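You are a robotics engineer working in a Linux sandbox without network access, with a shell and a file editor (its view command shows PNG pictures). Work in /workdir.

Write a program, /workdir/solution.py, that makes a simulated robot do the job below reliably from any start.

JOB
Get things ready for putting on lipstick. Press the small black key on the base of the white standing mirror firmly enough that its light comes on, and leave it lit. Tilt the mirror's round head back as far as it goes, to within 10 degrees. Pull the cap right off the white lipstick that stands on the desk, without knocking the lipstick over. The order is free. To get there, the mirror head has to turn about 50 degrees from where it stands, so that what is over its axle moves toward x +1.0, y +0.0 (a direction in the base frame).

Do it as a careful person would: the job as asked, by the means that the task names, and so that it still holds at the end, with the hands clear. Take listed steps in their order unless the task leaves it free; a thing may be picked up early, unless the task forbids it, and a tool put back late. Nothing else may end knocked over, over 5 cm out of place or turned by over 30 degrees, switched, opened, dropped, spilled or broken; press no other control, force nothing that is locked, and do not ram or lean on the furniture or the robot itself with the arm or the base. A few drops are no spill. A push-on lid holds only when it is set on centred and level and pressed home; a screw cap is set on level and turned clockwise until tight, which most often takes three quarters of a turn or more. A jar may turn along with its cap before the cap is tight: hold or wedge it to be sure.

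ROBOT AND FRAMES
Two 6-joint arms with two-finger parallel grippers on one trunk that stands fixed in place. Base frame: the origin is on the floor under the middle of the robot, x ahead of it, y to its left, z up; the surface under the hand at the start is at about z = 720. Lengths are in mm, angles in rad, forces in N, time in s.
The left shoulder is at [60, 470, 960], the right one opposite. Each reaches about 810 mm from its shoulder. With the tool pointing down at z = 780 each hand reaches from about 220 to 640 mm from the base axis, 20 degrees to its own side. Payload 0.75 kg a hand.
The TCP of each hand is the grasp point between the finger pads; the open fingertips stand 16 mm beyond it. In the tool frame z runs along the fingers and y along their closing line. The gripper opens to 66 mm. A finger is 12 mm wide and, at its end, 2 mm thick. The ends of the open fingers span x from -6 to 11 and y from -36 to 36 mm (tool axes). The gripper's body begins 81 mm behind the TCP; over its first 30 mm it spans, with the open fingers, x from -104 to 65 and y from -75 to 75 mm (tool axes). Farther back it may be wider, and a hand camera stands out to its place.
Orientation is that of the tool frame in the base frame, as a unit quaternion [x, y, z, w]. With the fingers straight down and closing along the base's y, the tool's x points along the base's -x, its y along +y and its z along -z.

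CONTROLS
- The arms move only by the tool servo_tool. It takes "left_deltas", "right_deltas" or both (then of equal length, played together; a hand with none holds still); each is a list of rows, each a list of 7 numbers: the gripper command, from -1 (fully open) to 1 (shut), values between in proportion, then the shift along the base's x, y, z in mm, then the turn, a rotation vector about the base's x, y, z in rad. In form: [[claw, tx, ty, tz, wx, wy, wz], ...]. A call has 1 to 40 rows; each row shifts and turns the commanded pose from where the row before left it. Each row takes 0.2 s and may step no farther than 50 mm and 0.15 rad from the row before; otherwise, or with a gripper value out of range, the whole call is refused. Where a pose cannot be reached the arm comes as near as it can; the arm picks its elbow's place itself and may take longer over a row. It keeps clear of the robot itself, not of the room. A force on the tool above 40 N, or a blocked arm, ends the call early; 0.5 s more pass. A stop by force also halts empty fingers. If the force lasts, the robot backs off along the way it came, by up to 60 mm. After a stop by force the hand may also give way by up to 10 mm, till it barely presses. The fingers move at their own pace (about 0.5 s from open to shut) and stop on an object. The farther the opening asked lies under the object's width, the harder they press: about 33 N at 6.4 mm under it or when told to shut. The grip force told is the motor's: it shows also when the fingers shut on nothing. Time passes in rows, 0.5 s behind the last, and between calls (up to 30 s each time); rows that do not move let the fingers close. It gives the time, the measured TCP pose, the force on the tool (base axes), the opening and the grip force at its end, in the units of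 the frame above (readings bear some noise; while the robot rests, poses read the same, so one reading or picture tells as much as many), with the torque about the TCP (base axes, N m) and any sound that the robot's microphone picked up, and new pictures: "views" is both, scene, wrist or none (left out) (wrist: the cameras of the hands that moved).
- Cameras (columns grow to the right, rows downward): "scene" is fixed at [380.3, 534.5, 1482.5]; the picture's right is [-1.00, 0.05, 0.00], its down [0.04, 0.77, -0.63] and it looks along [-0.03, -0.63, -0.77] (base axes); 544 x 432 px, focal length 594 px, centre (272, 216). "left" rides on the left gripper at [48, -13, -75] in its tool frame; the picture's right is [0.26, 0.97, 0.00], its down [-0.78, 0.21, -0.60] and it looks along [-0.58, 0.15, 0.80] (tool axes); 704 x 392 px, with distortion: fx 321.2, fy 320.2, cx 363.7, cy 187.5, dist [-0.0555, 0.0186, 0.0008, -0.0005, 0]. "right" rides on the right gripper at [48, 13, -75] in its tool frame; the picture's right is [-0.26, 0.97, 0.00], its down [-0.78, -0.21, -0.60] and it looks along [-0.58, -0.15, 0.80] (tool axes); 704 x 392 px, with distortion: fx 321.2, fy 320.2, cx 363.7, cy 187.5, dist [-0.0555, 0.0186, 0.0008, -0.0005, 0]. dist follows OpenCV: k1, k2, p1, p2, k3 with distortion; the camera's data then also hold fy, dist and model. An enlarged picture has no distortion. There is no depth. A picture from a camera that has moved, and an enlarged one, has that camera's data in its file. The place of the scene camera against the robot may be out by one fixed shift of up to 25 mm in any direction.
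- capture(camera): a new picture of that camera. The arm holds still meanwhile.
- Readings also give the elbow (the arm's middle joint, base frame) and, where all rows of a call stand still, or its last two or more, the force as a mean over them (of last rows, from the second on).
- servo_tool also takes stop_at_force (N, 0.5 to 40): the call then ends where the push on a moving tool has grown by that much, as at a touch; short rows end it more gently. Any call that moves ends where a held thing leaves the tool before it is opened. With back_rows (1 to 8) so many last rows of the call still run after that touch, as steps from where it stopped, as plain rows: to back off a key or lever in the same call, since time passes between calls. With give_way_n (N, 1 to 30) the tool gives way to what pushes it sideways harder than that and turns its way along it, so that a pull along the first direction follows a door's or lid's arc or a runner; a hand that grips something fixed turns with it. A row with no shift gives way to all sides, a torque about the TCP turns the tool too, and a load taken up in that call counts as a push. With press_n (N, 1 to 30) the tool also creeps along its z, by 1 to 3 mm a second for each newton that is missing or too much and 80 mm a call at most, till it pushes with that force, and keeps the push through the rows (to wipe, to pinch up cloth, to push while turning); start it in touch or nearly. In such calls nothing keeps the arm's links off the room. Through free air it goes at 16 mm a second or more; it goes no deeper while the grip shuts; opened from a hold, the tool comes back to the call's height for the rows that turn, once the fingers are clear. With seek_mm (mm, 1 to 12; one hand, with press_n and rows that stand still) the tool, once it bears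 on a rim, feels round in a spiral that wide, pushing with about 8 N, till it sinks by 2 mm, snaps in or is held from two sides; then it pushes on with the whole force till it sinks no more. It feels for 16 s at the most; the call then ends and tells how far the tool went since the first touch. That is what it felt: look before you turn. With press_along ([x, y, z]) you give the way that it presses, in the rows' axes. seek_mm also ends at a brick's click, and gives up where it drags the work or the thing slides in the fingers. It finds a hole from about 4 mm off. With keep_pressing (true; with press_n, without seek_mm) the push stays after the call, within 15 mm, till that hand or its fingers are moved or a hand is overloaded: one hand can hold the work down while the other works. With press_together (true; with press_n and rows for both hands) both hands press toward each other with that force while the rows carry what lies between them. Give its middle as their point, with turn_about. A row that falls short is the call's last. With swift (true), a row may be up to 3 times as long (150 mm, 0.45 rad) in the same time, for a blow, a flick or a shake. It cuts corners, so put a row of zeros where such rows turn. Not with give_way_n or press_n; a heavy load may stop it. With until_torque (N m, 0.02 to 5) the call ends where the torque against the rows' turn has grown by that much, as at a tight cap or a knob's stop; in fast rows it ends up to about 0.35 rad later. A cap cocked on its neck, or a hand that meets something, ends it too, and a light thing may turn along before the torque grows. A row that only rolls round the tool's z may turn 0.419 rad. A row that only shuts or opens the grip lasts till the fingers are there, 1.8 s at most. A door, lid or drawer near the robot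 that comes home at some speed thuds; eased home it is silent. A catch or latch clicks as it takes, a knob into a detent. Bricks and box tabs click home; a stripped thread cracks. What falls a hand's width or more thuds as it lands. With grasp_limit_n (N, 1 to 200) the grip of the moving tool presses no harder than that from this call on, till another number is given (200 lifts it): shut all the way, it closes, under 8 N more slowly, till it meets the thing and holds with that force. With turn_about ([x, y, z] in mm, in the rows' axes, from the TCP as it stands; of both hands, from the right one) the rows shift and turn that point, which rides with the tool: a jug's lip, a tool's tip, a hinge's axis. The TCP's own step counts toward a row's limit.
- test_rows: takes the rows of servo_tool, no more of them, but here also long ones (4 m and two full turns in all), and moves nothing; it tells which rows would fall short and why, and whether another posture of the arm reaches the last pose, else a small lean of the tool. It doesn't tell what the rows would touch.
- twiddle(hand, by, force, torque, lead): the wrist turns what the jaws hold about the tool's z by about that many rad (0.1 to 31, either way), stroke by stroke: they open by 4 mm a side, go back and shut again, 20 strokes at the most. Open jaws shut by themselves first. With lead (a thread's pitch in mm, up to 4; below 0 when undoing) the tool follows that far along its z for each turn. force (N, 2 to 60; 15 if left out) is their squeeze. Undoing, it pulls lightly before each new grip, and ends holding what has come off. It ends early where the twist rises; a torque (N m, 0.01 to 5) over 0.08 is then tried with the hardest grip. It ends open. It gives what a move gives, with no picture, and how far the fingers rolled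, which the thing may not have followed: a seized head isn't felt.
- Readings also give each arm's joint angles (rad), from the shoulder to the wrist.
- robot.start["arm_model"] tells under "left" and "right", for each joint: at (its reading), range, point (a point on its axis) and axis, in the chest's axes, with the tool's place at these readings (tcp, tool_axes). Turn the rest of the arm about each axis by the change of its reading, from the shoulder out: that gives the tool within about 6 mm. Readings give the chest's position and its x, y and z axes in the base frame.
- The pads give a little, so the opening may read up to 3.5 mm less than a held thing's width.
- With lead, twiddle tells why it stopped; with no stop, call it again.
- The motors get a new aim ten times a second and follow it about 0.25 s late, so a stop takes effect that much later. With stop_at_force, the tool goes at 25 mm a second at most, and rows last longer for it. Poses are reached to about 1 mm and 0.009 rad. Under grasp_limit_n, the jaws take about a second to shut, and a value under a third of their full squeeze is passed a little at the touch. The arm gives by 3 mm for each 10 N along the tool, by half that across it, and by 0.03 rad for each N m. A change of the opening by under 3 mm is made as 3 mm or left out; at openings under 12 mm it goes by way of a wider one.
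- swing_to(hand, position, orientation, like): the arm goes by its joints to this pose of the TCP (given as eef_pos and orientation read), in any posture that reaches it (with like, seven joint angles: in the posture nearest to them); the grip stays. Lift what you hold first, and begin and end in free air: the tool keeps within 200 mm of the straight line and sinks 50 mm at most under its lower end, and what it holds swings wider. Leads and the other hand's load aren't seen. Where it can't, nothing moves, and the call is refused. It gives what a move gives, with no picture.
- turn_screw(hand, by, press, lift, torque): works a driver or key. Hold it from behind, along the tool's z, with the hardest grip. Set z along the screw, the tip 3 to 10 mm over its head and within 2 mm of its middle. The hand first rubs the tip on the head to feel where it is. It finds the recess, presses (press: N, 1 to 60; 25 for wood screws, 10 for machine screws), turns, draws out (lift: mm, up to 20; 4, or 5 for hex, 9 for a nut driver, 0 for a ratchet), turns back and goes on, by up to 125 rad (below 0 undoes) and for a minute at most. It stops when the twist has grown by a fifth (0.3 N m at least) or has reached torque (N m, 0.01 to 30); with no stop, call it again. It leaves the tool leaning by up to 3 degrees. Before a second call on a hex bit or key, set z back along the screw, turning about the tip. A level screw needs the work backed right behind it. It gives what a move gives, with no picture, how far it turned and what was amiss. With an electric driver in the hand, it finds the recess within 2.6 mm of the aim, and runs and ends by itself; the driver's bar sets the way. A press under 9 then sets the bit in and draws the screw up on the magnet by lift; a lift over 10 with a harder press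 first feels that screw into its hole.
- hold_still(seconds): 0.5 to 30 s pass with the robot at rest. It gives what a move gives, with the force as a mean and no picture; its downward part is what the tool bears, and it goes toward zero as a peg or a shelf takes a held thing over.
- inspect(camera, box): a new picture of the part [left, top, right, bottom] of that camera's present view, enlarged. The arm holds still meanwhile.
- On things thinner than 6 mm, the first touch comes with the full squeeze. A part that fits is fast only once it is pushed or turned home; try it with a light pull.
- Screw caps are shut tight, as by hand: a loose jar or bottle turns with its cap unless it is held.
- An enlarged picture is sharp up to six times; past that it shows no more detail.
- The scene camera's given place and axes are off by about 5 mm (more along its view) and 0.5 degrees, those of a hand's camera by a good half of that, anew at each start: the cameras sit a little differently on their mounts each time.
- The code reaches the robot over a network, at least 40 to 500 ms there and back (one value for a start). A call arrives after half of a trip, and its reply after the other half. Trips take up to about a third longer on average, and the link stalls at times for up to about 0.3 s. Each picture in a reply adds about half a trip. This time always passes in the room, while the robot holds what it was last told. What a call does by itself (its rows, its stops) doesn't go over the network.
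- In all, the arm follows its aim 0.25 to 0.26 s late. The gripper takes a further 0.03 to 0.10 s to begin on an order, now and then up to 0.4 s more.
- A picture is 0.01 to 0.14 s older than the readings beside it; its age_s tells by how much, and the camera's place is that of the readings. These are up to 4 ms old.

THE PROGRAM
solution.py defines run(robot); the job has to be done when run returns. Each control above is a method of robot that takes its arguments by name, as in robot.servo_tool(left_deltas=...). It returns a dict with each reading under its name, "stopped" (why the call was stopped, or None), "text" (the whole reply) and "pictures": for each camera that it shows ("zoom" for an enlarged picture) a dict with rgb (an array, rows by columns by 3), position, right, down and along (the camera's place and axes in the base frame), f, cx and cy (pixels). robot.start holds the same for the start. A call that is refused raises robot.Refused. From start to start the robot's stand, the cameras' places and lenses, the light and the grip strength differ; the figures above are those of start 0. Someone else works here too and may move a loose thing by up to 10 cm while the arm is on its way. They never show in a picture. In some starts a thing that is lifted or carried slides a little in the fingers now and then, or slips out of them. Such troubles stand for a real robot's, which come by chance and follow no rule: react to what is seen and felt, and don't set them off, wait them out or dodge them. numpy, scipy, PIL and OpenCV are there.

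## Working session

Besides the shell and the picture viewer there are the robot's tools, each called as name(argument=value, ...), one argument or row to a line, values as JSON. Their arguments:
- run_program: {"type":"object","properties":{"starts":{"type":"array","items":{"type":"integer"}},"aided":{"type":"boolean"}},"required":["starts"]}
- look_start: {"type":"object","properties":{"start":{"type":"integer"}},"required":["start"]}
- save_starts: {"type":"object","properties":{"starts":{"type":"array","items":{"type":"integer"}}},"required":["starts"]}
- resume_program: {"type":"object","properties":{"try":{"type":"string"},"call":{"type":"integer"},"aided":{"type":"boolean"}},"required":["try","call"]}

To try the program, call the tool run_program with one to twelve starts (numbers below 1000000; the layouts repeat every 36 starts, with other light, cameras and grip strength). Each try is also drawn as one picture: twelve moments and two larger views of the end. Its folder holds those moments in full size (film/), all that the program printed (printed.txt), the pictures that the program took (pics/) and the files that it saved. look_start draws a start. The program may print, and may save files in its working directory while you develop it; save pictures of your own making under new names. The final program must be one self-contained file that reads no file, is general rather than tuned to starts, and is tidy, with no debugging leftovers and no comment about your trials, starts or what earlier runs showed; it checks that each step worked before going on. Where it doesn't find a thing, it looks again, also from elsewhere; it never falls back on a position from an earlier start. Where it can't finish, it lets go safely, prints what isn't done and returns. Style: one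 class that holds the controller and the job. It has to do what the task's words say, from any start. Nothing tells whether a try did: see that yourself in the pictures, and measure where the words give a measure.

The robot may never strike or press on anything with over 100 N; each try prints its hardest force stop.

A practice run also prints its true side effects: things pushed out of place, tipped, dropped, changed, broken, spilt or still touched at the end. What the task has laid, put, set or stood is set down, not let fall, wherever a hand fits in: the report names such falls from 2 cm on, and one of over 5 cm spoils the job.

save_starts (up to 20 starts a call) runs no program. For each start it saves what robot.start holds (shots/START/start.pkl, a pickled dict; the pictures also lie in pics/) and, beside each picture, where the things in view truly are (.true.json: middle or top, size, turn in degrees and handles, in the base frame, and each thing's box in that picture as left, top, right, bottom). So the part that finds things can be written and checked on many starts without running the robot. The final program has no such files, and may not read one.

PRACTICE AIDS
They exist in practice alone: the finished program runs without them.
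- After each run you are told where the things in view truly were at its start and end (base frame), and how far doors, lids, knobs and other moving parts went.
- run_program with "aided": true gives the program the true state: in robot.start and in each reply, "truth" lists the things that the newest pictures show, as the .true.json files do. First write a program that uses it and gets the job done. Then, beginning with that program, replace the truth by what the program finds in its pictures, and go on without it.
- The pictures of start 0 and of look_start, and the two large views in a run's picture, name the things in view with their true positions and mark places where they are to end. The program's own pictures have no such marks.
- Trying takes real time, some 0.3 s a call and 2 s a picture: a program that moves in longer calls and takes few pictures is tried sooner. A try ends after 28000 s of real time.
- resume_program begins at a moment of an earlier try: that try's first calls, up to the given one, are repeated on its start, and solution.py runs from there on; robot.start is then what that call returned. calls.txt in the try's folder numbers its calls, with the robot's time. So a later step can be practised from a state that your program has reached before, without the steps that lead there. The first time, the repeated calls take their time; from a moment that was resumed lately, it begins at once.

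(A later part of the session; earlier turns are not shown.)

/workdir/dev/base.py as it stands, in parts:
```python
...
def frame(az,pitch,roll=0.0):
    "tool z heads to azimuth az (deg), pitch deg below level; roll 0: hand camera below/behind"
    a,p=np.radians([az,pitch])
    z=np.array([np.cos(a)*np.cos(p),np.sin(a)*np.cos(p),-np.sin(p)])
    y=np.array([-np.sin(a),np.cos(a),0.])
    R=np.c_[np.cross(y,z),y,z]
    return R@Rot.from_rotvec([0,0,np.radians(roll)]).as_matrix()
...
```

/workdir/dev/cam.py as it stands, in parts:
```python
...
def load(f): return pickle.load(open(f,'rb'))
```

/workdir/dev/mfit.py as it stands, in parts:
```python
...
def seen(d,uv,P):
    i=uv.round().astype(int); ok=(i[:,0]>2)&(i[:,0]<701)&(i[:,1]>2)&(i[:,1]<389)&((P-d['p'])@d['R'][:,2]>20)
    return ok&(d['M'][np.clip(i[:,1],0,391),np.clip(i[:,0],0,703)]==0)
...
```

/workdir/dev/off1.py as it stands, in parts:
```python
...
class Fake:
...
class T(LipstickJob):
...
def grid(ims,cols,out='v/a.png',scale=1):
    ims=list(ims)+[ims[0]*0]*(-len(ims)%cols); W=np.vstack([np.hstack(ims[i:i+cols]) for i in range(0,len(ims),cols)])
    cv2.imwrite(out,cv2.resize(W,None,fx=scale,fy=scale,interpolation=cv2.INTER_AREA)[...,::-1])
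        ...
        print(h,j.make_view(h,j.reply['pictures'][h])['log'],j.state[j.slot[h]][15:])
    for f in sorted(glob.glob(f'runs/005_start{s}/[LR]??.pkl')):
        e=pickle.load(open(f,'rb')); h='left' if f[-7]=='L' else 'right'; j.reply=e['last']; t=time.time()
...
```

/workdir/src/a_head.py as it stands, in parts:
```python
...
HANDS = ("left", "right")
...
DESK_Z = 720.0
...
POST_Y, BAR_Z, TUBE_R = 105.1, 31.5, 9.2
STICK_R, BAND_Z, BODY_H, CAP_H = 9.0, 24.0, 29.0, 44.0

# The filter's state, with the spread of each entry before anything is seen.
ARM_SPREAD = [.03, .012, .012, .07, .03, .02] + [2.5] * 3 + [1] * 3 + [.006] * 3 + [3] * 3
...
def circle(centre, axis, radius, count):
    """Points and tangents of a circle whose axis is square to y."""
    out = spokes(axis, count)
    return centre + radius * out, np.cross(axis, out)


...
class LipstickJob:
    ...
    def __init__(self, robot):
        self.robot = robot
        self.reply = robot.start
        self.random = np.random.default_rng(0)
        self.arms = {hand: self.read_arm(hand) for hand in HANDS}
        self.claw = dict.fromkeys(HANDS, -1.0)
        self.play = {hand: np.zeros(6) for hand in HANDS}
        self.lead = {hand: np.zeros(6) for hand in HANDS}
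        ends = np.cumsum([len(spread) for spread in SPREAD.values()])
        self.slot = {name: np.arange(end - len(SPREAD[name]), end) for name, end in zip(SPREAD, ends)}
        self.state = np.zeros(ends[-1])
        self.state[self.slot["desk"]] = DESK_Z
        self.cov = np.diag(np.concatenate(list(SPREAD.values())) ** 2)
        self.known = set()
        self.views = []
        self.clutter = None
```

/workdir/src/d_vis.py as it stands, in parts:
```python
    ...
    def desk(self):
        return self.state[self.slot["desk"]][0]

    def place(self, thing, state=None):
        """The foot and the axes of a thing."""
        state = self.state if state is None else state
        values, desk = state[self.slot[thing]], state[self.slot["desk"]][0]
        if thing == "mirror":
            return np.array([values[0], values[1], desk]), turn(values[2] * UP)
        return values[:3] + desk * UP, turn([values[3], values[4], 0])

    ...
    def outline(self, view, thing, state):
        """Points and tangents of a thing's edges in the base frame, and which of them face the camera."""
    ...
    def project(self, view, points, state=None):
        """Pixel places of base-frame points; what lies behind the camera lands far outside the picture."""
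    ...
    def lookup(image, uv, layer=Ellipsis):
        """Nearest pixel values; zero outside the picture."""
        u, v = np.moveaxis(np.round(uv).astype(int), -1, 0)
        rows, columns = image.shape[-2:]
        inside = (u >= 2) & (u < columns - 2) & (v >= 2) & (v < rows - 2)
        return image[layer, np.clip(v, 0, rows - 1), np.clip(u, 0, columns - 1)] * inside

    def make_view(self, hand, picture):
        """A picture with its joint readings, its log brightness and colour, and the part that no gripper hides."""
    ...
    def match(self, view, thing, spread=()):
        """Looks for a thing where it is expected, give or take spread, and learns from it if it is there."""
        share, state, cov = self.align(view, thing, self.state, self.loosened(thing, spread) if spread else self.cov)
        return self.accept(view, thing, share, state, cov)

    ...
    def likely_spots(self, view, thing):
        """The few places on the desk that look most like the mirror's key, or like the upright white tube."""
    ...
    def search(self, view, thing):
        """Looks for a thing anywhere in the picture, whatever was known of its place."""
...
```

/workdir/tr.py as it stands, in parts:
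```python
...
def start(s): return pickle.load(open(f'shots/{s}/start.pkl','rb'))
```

```bash
cd /workdir; cat dev/base.py dev/e5.py; cat tr.py mont.py; python dev/off1.py
```

```text
import numpy as np, cv2, pickle, time
from scipy.spatial.transform import Rotation as Rot
np.set_printoptions(precision=2, suppress=True, linewidth=160)
def unit(v):
    v=np.asarray(v,float); return v/np.linalg.norm(v)
def frame(az,pitch,roll=0.0):
    "tool z heads to azimuth az (deg), pitch deg below level; roll 0: hand camera below/behind"
    a,p=np.radians([az,pitch])
    z=np.array([np.cos(a)*np.cos(p),np.sin(a)*np.cos(p),-np.sin(p)])
    y=np.array([-np.sin(a),np.cos(a),0.])
    R=np.c_[np.cross(y,z),y,z]
    return R@Rot.from_rotvec([0,0,np.radians(roll)]).as_matrix()
class B:
    def __init__(s,robot):
        s.r=robot; s.last=robot.start; s.claw={'left':-1.,'right':-1.}; s.n=0
    def pose(s,h):
        return np.array(s.last[h+'_eef_pos'],float), Rot.from_quat(s.last[h+'_orientation']).as_matrix()
    def rows(s,h,p,R=None,step=40,turn=0.14,n=None):
        p0,R0=s.pose(h)
        w=np.zeros(3) if R is None else Rot.from_matrix(R@R0.T).as_rotvec()
        d=np.asarray(p,float)-p0
        n=n or max(1,int(np.ceil(max(np.linalg.norm(d)/step,np.linalg.norm(w)/turn))))
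        return [[s.claw[h],*(d/n),*(w/n)] for _ in range(n)]
    def servo(s,**k):
        for a in ('left_deltas','right_deltas'):
            if a in k: k[a]=[[float(x) for x in r] for r in k[a]]
        s.last=s.r.servo_tool(**k); return s.last
    def go(s,h,p,R=None,step=40,n=None,**k):
        rows=s.rows(h,p,R,step,n=n)
        while rows:
            s.servo(**{h+'_deltas':rows[:40]},**k); rows=rows[40:]
        q,Q=s.pose(h)
        print('go',h,np.array(p),'err',q-p,'' if R is None else np.round(Rot.from_matrix(Q@R.T).as_rotvec(),3),'F',s.last[h+'_ft_force'],'stop',s.last['stopped'],'q',s.last[h+'_joint angles'])
    def grip(s,h,c,**k):
        s.claw[h]=c; s.servo(**{h+'_deltas':[[c,0,0,0,0,0,0]]*2},**k)
        print('grip',h,s.last[h+'_opening'],s.last[h+'_gripper_force'],'F',s.last[h+'_ft_force'])
    def snap(s,cam,name,box=None):
        r=s.r.capture(camera=cam) if box is None else s.r.inspect(camera=cam,box=[int(b) for b in box])
        pic=list(r['pictures'].values())[0]
        pickle.dump({'pic':pic,'last':{k:v for k,v in s.last.items() if k!='pictures'},'truth':r.get('truth')},open(name+'.pkl','wb'))
        return pic
    def true(s,name,rep=None):
        tr=(rep or s.r.start)['truth']
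        if isinstance(tr,dict): tr=tr.get('things',tr)
        return [t for t in tr if t['name']==name][0]
def run(robot):
    b=B(robot); h='left'; A=Arm(robot.start['arm_model'][h]); log=[]
    m=np.array(b.true('lighted mirror')['centre']); m[2]=720
    b.go(h,m+[-150,40,280],frame(-10,65)); b.go(h,m+[-110,10,120],frame(0,46))
    q0=np.array(b.last[h+'_joint angles'])[J]; p0,R0,_,_=A.fk(q0)
    for j in range(6):
        st=[.006,.008,.008,.015,.012,.015][j]
        for k in list(range(1,7))+list(range(5,-7,-1))+list(range(-5,1)):
            p,R,_,_=A.fk(q0+np.eye(6)[j]*k*st); w=Rot.from_matrix(R@R0.T).as_rotvec()
            b.servo(left_deltas=[[-1,*(p-p0),*w]]); p0,R0=p,R
            log.append((j,k*st,np.array(b.last[h+'_joint angles'])[J]-q0,b.last[h+'_ft_force'],b.last[h+'_wrist_torque']))
    pickle.dump((q0,log),open('log.pkl','wb'))
import json,pickle,numpy as np
def truth(s):
    T={}
    for c in ('scene','left','right'):
        for t in json.load(open(f'shots/{s}/pics/000_{c}.true.json'))['things']:
            T.setdefault(t['name'],dict(t,cams=[]))['cams'].append(c[0])
    return T
def start(s): return pickle.load(open(f'shots/{s}/start.pkl','rb'))
import sys
from PIL import Image, ImageDraw
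def mont(fs,out,cols=2,scale=1.0):
    ims=[Image.open(f).convert('RGB') for f in fs]
    w=int(max(i.width for i in ims)*scale); h=int(max(i.height for i in ims)*scale)
    W=Image.new('RGB',(w*cols,h*((len(ims)+cols-1)//cols)))
    for k,(i,f) in enumerate(zip(ims,fs)):
        i=i.resize((int(i.width*scale),int(i.height*scale)),Image.LANCZOS)
        ImageDraw.Draw(i).text((4,4),'/'.join(f.split('/')[-3::2]),fill=(255,255,0)); W.paste(i,((k%cols)*w,(k//cols)*h))
    W.save(out)
if __name__=='__main__': mont(sys.argv[4:],sys.argv[1],int(sys.argv[2]),float(sys.argv[3]))
ik [-0.  0. -0. -0.  0. -0.] 0.8851721162611356
left [('fing', 0.77)] [-0.5  -1.39  2.54]
ik [ 0. -0.  0.  0. -0.  0.] 0.496859857110995
right [('fing', 0.95)] [ 0.73  1.87 -3.  ]
L00 [('mirr', 0.82), ('stic', 0.4)] 1.9s [431.53 196.87   1.26   7.64] [0. 0.] 717.0 [-0.  -0.  -0.  -4.4  1.2 -0.1]
L01 [('mirr', 0.82), ('stic', 0.6)] 1.2s [431.71 197.28   1.49   7.64] [0. 0.] 716.7 [-0.1 -0.1  0.1 -4.5  1.2 -0.1]
L02 [('mirr', 0.78), ('stic', 0.39)] 1.2s [431.31 198.41   1.61   8.08] [0. 0.] 719.1 [ 0.  -0.7  0.4 -4.8  1.   0.1]
L03 [('mirr', 0.95), ('stic', 0.73)] 1.1s [433.23 200.7    2.05   8.18] [433.   -38.87] 717.3 [-0.3 -0.5  0.7 -4.8  0.5  0.3]
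L04 [('mirr', 0.9), ('stic', 0.0)] 0.2s [438.38 202.65   2.51   8.35] [439.74 -36.91] 715.9 [-0.8 -0.1  0.5 -4.9  0.4  0.2]
L05 [('mirr', 0.93), ('stic', 0.0)] 0.2s [439.87 203.41   2.58   8.43] [441.24 -36.12] 715.0 [-1.1 -0.   0.6 -4.9  0.1  0. ]
L06 [('mirr', 0.88), ('stic', 0.6)] 0.3s [439.21 202.47   2.47   8.46] [440.03 -37.1 ] 715.2 [-0.9 -0.   0.6 -4.9  0.1  0.1]
L07 [('mirr', 0.88), ('stic', 0.78)] 0.3s [438.99 201.57   2.33   8.5 ] [438.95 -38.08] 715.1 [-0.9  0.1  0.6 -4.9  0.1  0. ]
L08 [('mirr', 0.88), ('stic', 0.0)] 0.3s [439.24 201.73   2.43   8.55] [439.59 -37.91] 715.7 [-0.9  0.1  0.4 -4.9  0.2  0. ]
L09 [('mirr', 0.87), ('stic', 0.83)] 0.3s [438.89 201.14   2.36   8.56] [438.8  -38.49] 715.7 [-0.8  0.1  0.4 -4.9  0.2 -0. ]
L10 [('mirr', 0.92), ('stic', 0.0)] 0.2s [439.04 201.05   2.35   8.61] [438.91 -38.52] 715.6 [-0.9  0.1  0.4 -4.9  0.2 -0. ]
L11 [('mirr', 0.89), ('stic', 0.77)] 0.3s [439.15 200.99   2.37   8.62] [439.   -38.59] 715.6 [-0.9  0.2  0.4 -4.9  0.2 -0. ]
L12 [('mirr', 0.92), ('stic', 0.76)] 0.3s [438.88 200.48   2.28   8.65] [438.37 -39.16] 715.9 [-0.8  0.2  0.4 -4.9  0.2 -0.1]
L13 [('mirr', 0.88), ('stic', 0.96)] 0.3s [434.98 195.06   1.43   8.67] [430.87 -44.57] 716.2 [-0.   0.2  0.4 -4.9  0.1 -0.1]
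L14 [('mirr', 0.94), ('stic', 0.89)] 0.4s [432.5  190.96   0.88   8.68] [426.09 -48.76] 716.2 [ 0.6  0.3  0.3 -4.9  0.2 -0.1]
L15 [('mirr', 0.0), ('stic', 0.75)] 0.2s [432.57 191.11   0.9    8.68] [426.26 -48.59] 716.3 [ 0.6  0.3  0.3 -4.9  0.2 -0.1]
L16 [('mirr', 0.93), ('stic', 0.94)] 0.4s [432.76 191.69   0.96   8.72] [426.63 -48.02] 716.8 [ 0.5  0.3  0.3 -4.9  0.2 -0.1]
R00 [('mirr', 0.0), ('stic', 0.92)] 0.4s [424.72 180.36  -0.69   8.72] [411.65 -59.27] 718.2 [ 0.9  1.1  0.5 -3.6 -0.8 -0.2]
R01 [('mirr', 0.0), ('stic', 0.94)] 0.3s [425.1  180.69  -0.63   8.72] [412.31 -58.95] 717.9 [ 1.4  1.   0.2 -3.9 -0.4  0.3]
R02 [('mirr', 0.8), ('stic', 0.84)] 0.7s [428.96 184.22   0.14   8.87] [419.39 -55.47] 717.3 [ 1.5  0.6  0.2 -4.5 -0.8  0.8]
R03 [('mirr', 0.94), ('stic', 0.92)] 0.3s [429.09 183.38   0.15   8.95] [419.58 -56.38] 717.1 [ 1.3  0.5  0.5 -4.3 -0.8  0.5]
R04 [('mirr', 0.87), ('stic', 0.83)] 0.3s [428.81 183.18   0.08   9.04] [419.   -56.56] 717.1 [ 1.3  0.4  0.6 -4.2 -0.8  0.5]
R05 [('mirr', 0.86), ('stic', 0.74)] 0.3s [427.74 181.8   -0.19   9.1 ] [416.93 -58.08] 717.4 [ 1.5  0.3  0.7 -4.2 -0.7  0.9]
R06 [('mirr', 0.82), ('stic', 0.86)] 0.3s [427.79 181.82  -0.19   9.15] [417.03 -58.06] 717.5 [ 1.4  0.3  0.7 -4.2 -0.6  0.8]
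R07 [('mirr', 0.0), ('stic', 0.95)] 0.1s [427.68 181.72  -0.22   9.15] [416.81 -58.14] 717.7 [ 1.4  0.2  0.6 -4.2 -0.5  0.9]
R08 [('mirr', 0.77), ('stic', 0.81)] 0.3s [427.72 181.93  -0.21   9.17] [416.91 -57.93] 717.8 [ 1.4  0.3  0.6 -4.2 -0.5  0.8]
R09 [('mirr', 0.72), ('stic', 0.84)] 0.3s [427.56 181.52  -0.27   9.19] [416.58 -58.34] 717.5 [ 1.4  0.2  0.8 -4.1 -0.7  0.9]
R10 [('mirr', 0.78), ('stic', 0.82)] 0.3s [427.38 181.22  -0.32   9.2 ] [416.25 -58.61] 717.5 [ 1.4  0.1  0.9 -4.1 -0.7  0.9]
R11 [('mirr', 0.78), ('stic', 0.86)] 0.3s [427.4  181.23  -0.32   9.23] [416.25 -58.62] 717.8 [ 1.4  0.1  0.9 -4.1 -0.6  0.8]
R12 [('mirr', 0.88), ('stic', 0.85)] 0.3s [427.29 181.05  -0.35   9.28] [416.02 -58.79] 717.9 [ 1.4 -0.   0.9 -4.1 -0.6  0.9]
R13 [('mirr', 0.85), ('stic', 0.9)] 0.3s [427.36 180.86  -0.31   9.29] [416.24 -58.95] 718.0 [ 1.3 -0.1  0.9 -4.  -0.6  0.8]
ik [-0.  0.  0.  0.  0. -0.] 0.8807228761482127
left [('fing', 0.93)] [-5.67  0.82  1.78]
ik [ 0. -0.  0. -0. -0.  0.] 0.7109285880208379
right [('fing', 1.0)] [-0.97  0.28 -1.71]
L00 [('mirr', 0.95), ('stic', 0.41)] 1.2s [424.05  80.58   0.39  10.04] [0. 0.] 717.9 [ 0.   0.1  0.1 -0.2  1.7 -0. ]
L01 [('mirr', 0.93), ('stic', 0.64)] 1.1s [422.28  81.64   0.42   9.9 ] [0. 0.] 719.3 [ 0.  -0.1  0.1  0.   1.9  0.1]
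L02 [('mirr', 0.91), ('stic', 0.46)] 1.2s [421.87  78.75  -0.36   9.95] [0. 0.] 717.9 [ 0.1 -0.1  0.4  0.1  1.6 -0.5]
L03 [('mirr', 0.95), ('stic', 0.52)] 1.2s [421.98  78.35  -0.4    9.91] [0. 0.] 717.5 [ 0.  -0.   0.4  0.2  1.4 -0.6]
L04 [('mirr', 0.97), ('stic', 0.43)] 1.2s [421.92  79.85  -0.33   9.88] [0. 0.] 718.4 [-0.  -0.3  0.6  0.1  1.5 -0.5]
L05 [('mirr', 0.96), ('stic', 0.44)] 1.2s [421.86  80.12  -0.39   9.87] [0. 0.] 718.9 [-0.  -0.3  0.5  0.1  1.6 -0.6]
L06 [('mirr', 0.94), ('stic', 0.51)] 1.1s [421.87  80.3   -0.34   9.85] [0. 0.] 719.2 [-0.  -0.3  0.5  0.1  1.6 -0.5]
L07 [('mirr', 0.87), ('stic', 0.38)] 1.1s [421.6   80.29  -0.29   9.84] [0. 0.] 719.3 [ 0.  -0.3  0.5  0.1  1.6 -0.5]
L08 [('mirr', 0.84), ('stic', 0.62)] 1.0s [431.08  89.76   1.15   9.85] [0. 0.] 719.3 [-1.4 -0.4  0.6  0.   1.7 -0.5]
L09 [('mirr', 0.88), ('stic', 0.36)] 1.1s [429.63  89.11   1.05   9.85] [0. 0.] 719.7 [-1.3 -0.4  0.5  0.   1.8 -0.4]
L10 [('mirr', 0.88), ('stic', 0.43)] 1.1s [444.85 102.76   3.22   9.85] [0. 0.] 719.7 [-3.4 -0.3  0.4  0.   1.8 -0.4]
L11 [('mirr', 0.87), ('stic', 0.72)] 1.1s [445.13 102.91   3.25   9.85] [634.88 152.24] 719.7 [-3.5 -0.3  0.4 -0.   1.8 -0.4]
L12 [('mirr', 0.97), ('stic', 0.23)] 0.3s [443.74 101.75   3.12   9.82] [633.99 150.83] 719.9 [-3.2 -0.3  0.5 -0.   1.8 -0.3]
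L13 [('mirr', 0.86), ('stic', 0.3)] 0.3s [443.67 101.71   3.13   9.81] [633.85 150.82] 720.0 [-3.2 -0.3  0.5 -0.1  1.7 -0.3]
L14 [('mirr', 0.98), ('stic', 0.0)] 0.3s [444.91 103.25   3.25   9.79] [635.08 152.72] 720.4 [-3.4 -0.4  0.6 -0.   1.7 -0.4]
L15 [('mirr', 0.0), ('stic', 0.0)] 0.0s [444.91 103.25   3.25   9.79] [635.08 152.72] 720.4 [-3.4 -0.4  0.6 -0.   1.7 -0.4]
L16 [('mirr', 0.0), ('stic', 0.19)] 0.2s [444.91 103.25   3.25   9.79] [635.08 152.72] 720.4 [-3.4 -0.4  0.6 -0.   1.7 -0.4]
R00 [('mirr', 0.0), ('stic', 0.0)] 0.0s [444.91 103.25   3.25   9.79] [635.08 152.72] 720.4 [0. 0. 0. 0. 0. 0.]
R01 [('mirr', 0.0), ('stic', 0.51)] 0.4s [444.91 103.25   3.25   9.79] [635.08 152.72] 720.4 [0. 0. 0. 0. 0. 0.]
R02 [('mirr', 0.91), ('stic', 0.42)] 0.6s [426.28  86.3    0.72   9.83] [618.52 127.41] 719.2 [-1.1  0.2 -0.3  3.4  1.  -0.6]
R03 [('mirr', 0.97), ('stic', 0.61)] 0.4s [425.9   86.48   0.65   9.83] [618.19 127.35] 718.3 [-0.7  0.4 -0.2  3.   0.5  0. ]
R04 [('mirr', 0.94), ('stic', 0.39)] 0.3s [425.31  85.91   0.57   9.86] [617.67 126.52] 718.3 [-0.6  0.2  0.1  3.   0.4  0.1]
R05 [('mirr', 0.89), ('stic', 0.35)] 0.4s [424.83  85.08   0.51   9.88] [617.25 125.49] 718.2 [-0.6  0.   0.3  2.9  0.5  0.2]
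R06 [('mirr', 0.0), ('stic', 0.4)] 0.1s [424.83  85.08   0.51   9.88] [617.25 125.49] 718.2 [-0.6  0.   0.3  2.9  0.5  0.2]
R07 [('mirr', 0.0), ('stic', 0.0)] 0.0s [424.83  85.08   0.51   9.88] [617.25 125.49] 718.2 [-0.6  0.   0.3  2.9  0.5  0.2]
R08 [('mirr', 0.67), ('stic', 0.26)] 0.4s [424.83  85.08   0.51   9.88] [617.25 125.49] 718.2 [-0.6  0.   0.3  2.9  0.5  0.2]
R09 [('mirr', 0.77), ('stic', 0.31)] 0.4s [424.54  84.95   0.46   9.88] [616.99 125.22] 718.9 [-0.5 -0.1  0.1  2.9  0.8  0.4]
R10 [('mirr', 0.7), ('stic', 0.25)] 0.3s [424.2   84.56   0.42   9.88] [616.7  124.69] 719.2 [-0.5 -0.2  0.1  2.9  0.9  0.4]
R11 [('mirr', 0.82), ('stic', 0.14)] 0.4s [424.43  84.87   0.45   9.87] [616.91 125.11] 719.8 [-0.5 -0.2 -0.2  2.9  1.1  0.4]
R12 [('mirr', 0.85), ('stic', 0.14)] 0.4s [424.75  85.23   0.5    9.87] [617.2  125.62] 720.2 [-0.5 -0.2 -0.3  2.9  1.2  0.4]
R13 [('mirr', 0.93), ('stic', 0.5)] 0.3s [424.05  84.46   0.41   9.88] [616.57 124.55] 720.4 [-0.5 -0.3 -0.2  2.9  1.2  0.4]
```

View /workdir/start0/pics/000_scene.png

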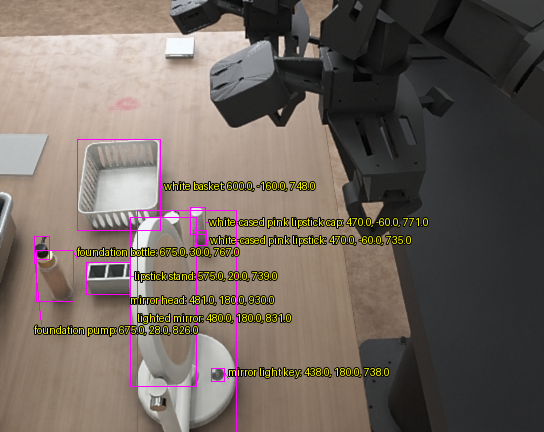

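View /workdir/v/a.png

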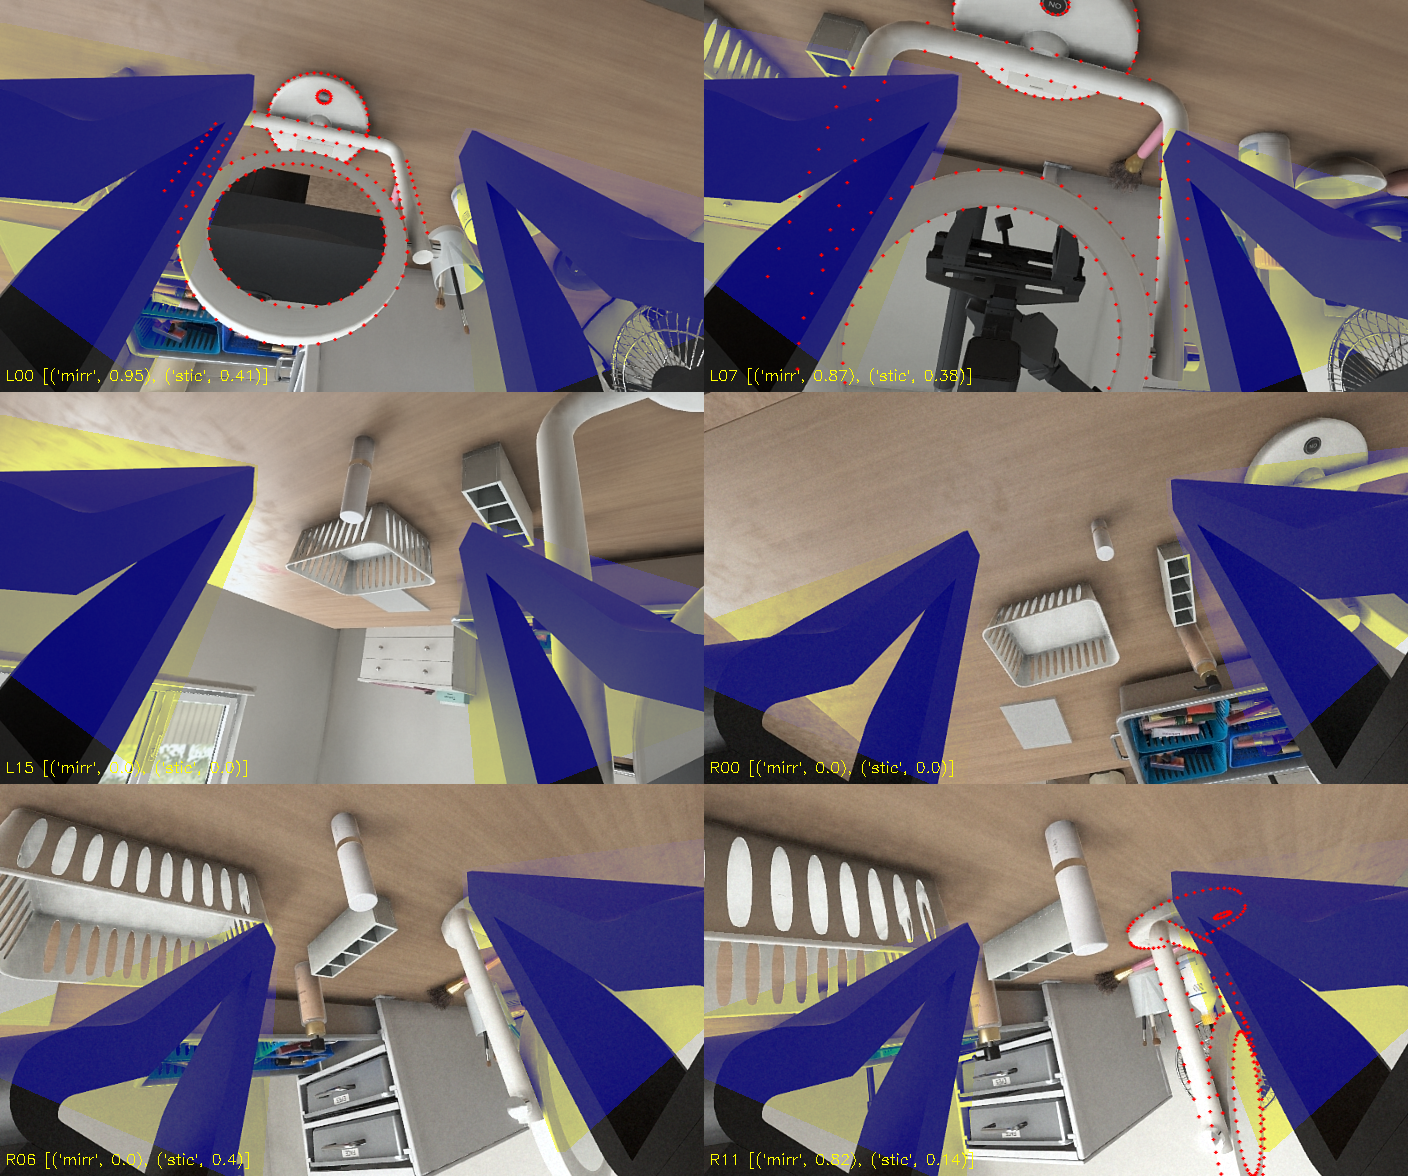

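```bash
cd /workdir; python - <<'E'
import re
s=open('src/a_head.py').read()
old=s[s.index("# The filter's state"):s.index("def unit")]
new='''# The filter's state, with the spread of each entry before anything is seen. An arm's entries are its joint zeros,
# shoulder shift, tool shift, tool turn and camera shift. The left waist and shoulder define the frame.
JOINT_SPREAD, HAND_SPREAD = [.012, .012, .07, .03, .02], [1] * 3 + [.006] * 3 + [3] * 3
SPREAD = {"left": [1e-4] + JOINT_SPREAD + [.01] * 3 + HAND_SPREAD,
          "right": [.035] + JOINT_SPREAD + [20, 4, 3] + HAND_SPREAD,
          "desk": [6],
          "mirror": [150, 150, .2, .15],             # x, y, yaw, tilt of the head
          "stick": [150, 150, .2, .004, .004],       # x, y, height, lean about x and y
          "cap": [150, 150, .2, .004, .004]}


'''
s=s.replace(old,new)
s=s.replace('''        self.state[self.slot["desk"]] = DESK_Z
''','''        self.state[self.slot["desk"]] = DESK_Z
        self.state[self.slot["mirror"][3]] = FULL_TILT - np.radians(50)
''')
s=s.replace('''STICK_R, BAND_Z''','''FULL_TILT = np.radians(60)
STICK_R, BAND_Z''')
open('src/a_head.py','w').write(s)
E
cat > dev/off2.py <<'E'
exec(open('dev/off1.py').read().split("if __name__")[0])
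s=int(sys.argv[1]); j=T(Fake(start(s))); crops=[]
for h in HANDS: j.make_view(h,j.reply['pictures'][h])
V=[]
for f in sorted(glob.glob(f'runs/005_start{s}/[LR]??.pkl')):
    e=pickle.load(open(f,'rb')); h='left' if f[-7]=='L' else 'right'; j.reply=e['last']
    i=j.slot[h][9:15]; j.cov[i,i]+=np.array([.5]*3+[.0015]*3)**2
    v=j.make_view(h,e['pic']); v['name']=f[-7:-4]; V.append(v)
    if 'mirror' in j.known: j.match(v,'mirror')
    elif j.search(v,'mirror'): j.known.add('mirror')
    print(v['name'],v.get('log'),j.state[j.slot['mirror']]*[1,1,57.3,57.3],'%.1f'%j.desk())
foot,ax=j.place('mirror'); L=foot+ax@[-10,-240,0]
j.state[j.slot['stick'][:2]]=L[:2]; j.cov=j.cov; i=j.slot['stick'][:2]; j.cov[i,i]=9
for v in V[::-1]:
    uv=j.project(v,L+[0,0,36])
    if not j.lookup(v['free'],uv): continue
    sp=j.likely_spots(v,'stick'); j.match(v,'stick')
    print(v['name'],v['log'][-1],[np.round(p[:2]-L[:2]).tolist() for p in sp])
    P,_,sh=j.outline(v,'stick',j.state); U=j.project(v,P)
    k=3 if np.ptp(U,axis=0).max()<90 else 1.8
    M=np.array([[k,0,140-k*uv[0]],[0,k,150-k*uv[1]]]); im=cv2.warpAffine(v['picture']['rgb'],M,(280,300),flags=cv2.INTER_CUBIC)
    for u in U[sh]: cv2.circle(im,tuple(((M@[*u,1])*8).round().astype(int).tolist()),7,(255,0,0),-1,cv2.LINE_AA,3)
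    cv2.putText(im,v['name']+' %.2f'%v['log'][-1][1],(5,290),0,.5,(255,255,0),1); crops.append(im)
grid(crops[:20],5)
E
python dev/off2.py 6
```

```text
L00 [('mirr', 0.95)] [424.25  80.85   0.42  10.07] 717.7
L01 [('mirr', 0.92)] [422.57  81.98   0.47   9.93] 719.2
L02 [('mirr', 0.91)] [422.49  79.35  -0.27   9.97] 717.5
L03 [('mirr', 0.95)] [422.28  78.64  -0.36   9.93] 717.1
L04 [('mirr', 0.97)] [421.73  79.68  -0.35   9.89] 718.1
L05 [('mirr', 0.96)] [421.71  79.99  -0.41   9.88] 718.8
L06 [('mirr', 0.94)] [421.72  80.17  -0.36   9.86] 719.0
L07 [('mirr', 0.87)] [421.71  80.4   -0.27   9.85] 719.1
L08 [('mirr', 0.84)] [421.39  80.81  -0.24   9.86] 719.1
L09 [('mirr', 0.88)] [421.02  81.19  -0.19   9.86] 719.6
L10 [('mirr', 0.88)] [421.6   80.84  -0.17   9.86] 719.2
L11 [('mirr', 0.87)] [421.8   80.8   -0.17   9.85] 719.2
L12 [('mirr', 0.98)] [421.85  81.04  -0.1    9.82] 719.5
L13 [('mirr', 0.85)] [421.88  81.07  -0.08   9.81] 719.6
L14 [('mirr', 0.97)] [421.87  81.29  -0.12   9.79] 720.0
L15 [('mirr', 0.0)] [421.87  81.29  -0.12   9.79] 720.0
L16 [('mirr', 0.0)] [421.87  81.29  -0.12   9.79] 720.0
R00 [('mirr', 0.0)] [421.87  81.29  -0.12   9.79] 720.0
R01 [('mirr', 0.0)] [421.87  81.29  -0.12   9.79] 720.0
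R02 [('mirr', 0.91)] [421.89  81.34  -0.11   9.85] 719.8
R03 [('mirr', 0.96)] [421.9   81.36  -0.12   9.85] 719.6
R04 [('mirr', 0.94)] [421.91  81.35  -0.11   9.87] 719.6
R05 [('mirr', 0.89)] [421.92  81.32  -0.09   9.89] 719.5
R06 [('mirr', 0.0)] [421.92  81.32  -0.09   9.89] 719.5
R07 [('mirr', 0.0)] [421.92  81.32  -0.09   9.89] 719.5
R08 [('mirr', 0.66)] [421.92  81.32  -0.09   9.89] 719.5
R09 [('mirr', 0.77)] [421.91  81.33  -0.1    9.89] 719.7
R10 [('mirr', 0.7)] [421.91  81.33  -0.1    9.89] 719.7
R11 [('mirr', 0.82)] [421.9   81.34  -0.1    9.89] 719.9
R12 [('mirr', 0.86)] [421.9   81.35  -0.1    9.89] 720.0
R13 [('mirr', 0.93)] [421.9   81.35  -0.1    9.89] 720.1
R13 ('stic', 0.94) [[3.0, 1.0], [30.0, 139.0], [45.0, 145.0], [60.0, 148.0]]
R12 ('stic', 0.95) [[3.0, 1.0], [45.0, 160.0], [-12.0, 1.0], [30.0, 148.0]]
R11 ('stic', 0.91) [[-3.0, -5.0], [258.0, 259.0], [243.0, 241.0], [267.0, 271.0]]
R10 ('stic', 0.95) [[3.0, 1.0], [258.0, 262.0], [-12.0, -14.0], [249.0, 250.0]]
R09 ('stic', 0.93) [[3.0, 1.0], [258.0, 253.0], [141.0, 460.0], [144.0, 475.0]]
R08 ('stic', 0.91) [[3.0, 1.0], [258.0, 262.0], [24.0, 22.0], [249.0, 250.0]]
R07 ('stic', 0.96) [[6.0, 1.0], [-9.0, -2.0], [75.0, -35.0], [-27.0, -5.0]]
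R06 ('stic', 0.38) [[-3.0, -5.0], [252.0, 253.0], [9.0, 7.0], [261.0, 265.0]]
R05 ('stic', 0.7) [[-0.0, -2.0], [258.0, 259.0], [267.0, 271.0], [-9.0, -14.0]]
R04 ('stic', 0.6) [[42.0, 391.0], [57.0, 457.0], [114.0, 178.0], [48.0, 148.0]]
R03 ('stic', 0.6) [[6.0, -2.0], [42.0, 148.0], [27.0, 142.0], [-9.0, -2.0]]
R02 ('stic', 0.73) [[30.0, 157.0], [3.0, 1.0], [270.0, 274.0], [18.0, 145.0]]
R01 ('stic', 0.84) [[30.0, 151.0], [-6.0, -2.0], [267.0, 274.0], [18.0, 142.0]]
R00 ('stic', 0.88) [[6.0, 1.0], [81.0, -164.0], [336.0, -41.0], [69.0, -155.0]]
L16 ('stic', 0.96) [[9.0, -8.0], [18.0, -20.0], [-0.0, 4.0], [99.0, -35.0]]
L15 ('stic', 0.8) [[24.0, -23.0], [12.0, -11.0], [78.0, 118.0], [39.0, -38.0]]
L14 ('stic', 0.84) [[6.0, -2.0], [24.0, -23.0], [36.0, -38.0], [279.0, 28.0]]
L12 ('stic', 0.47) [[78.0, 370.0], [57.0, 361.0], [93.0, 379.0], [114.0, 391.0]]
L03 ('stic', 0.6) [[63.0, 364.0], [81.0, 373.0], [42.0, 355.0], [96.0, 379.0]]
```

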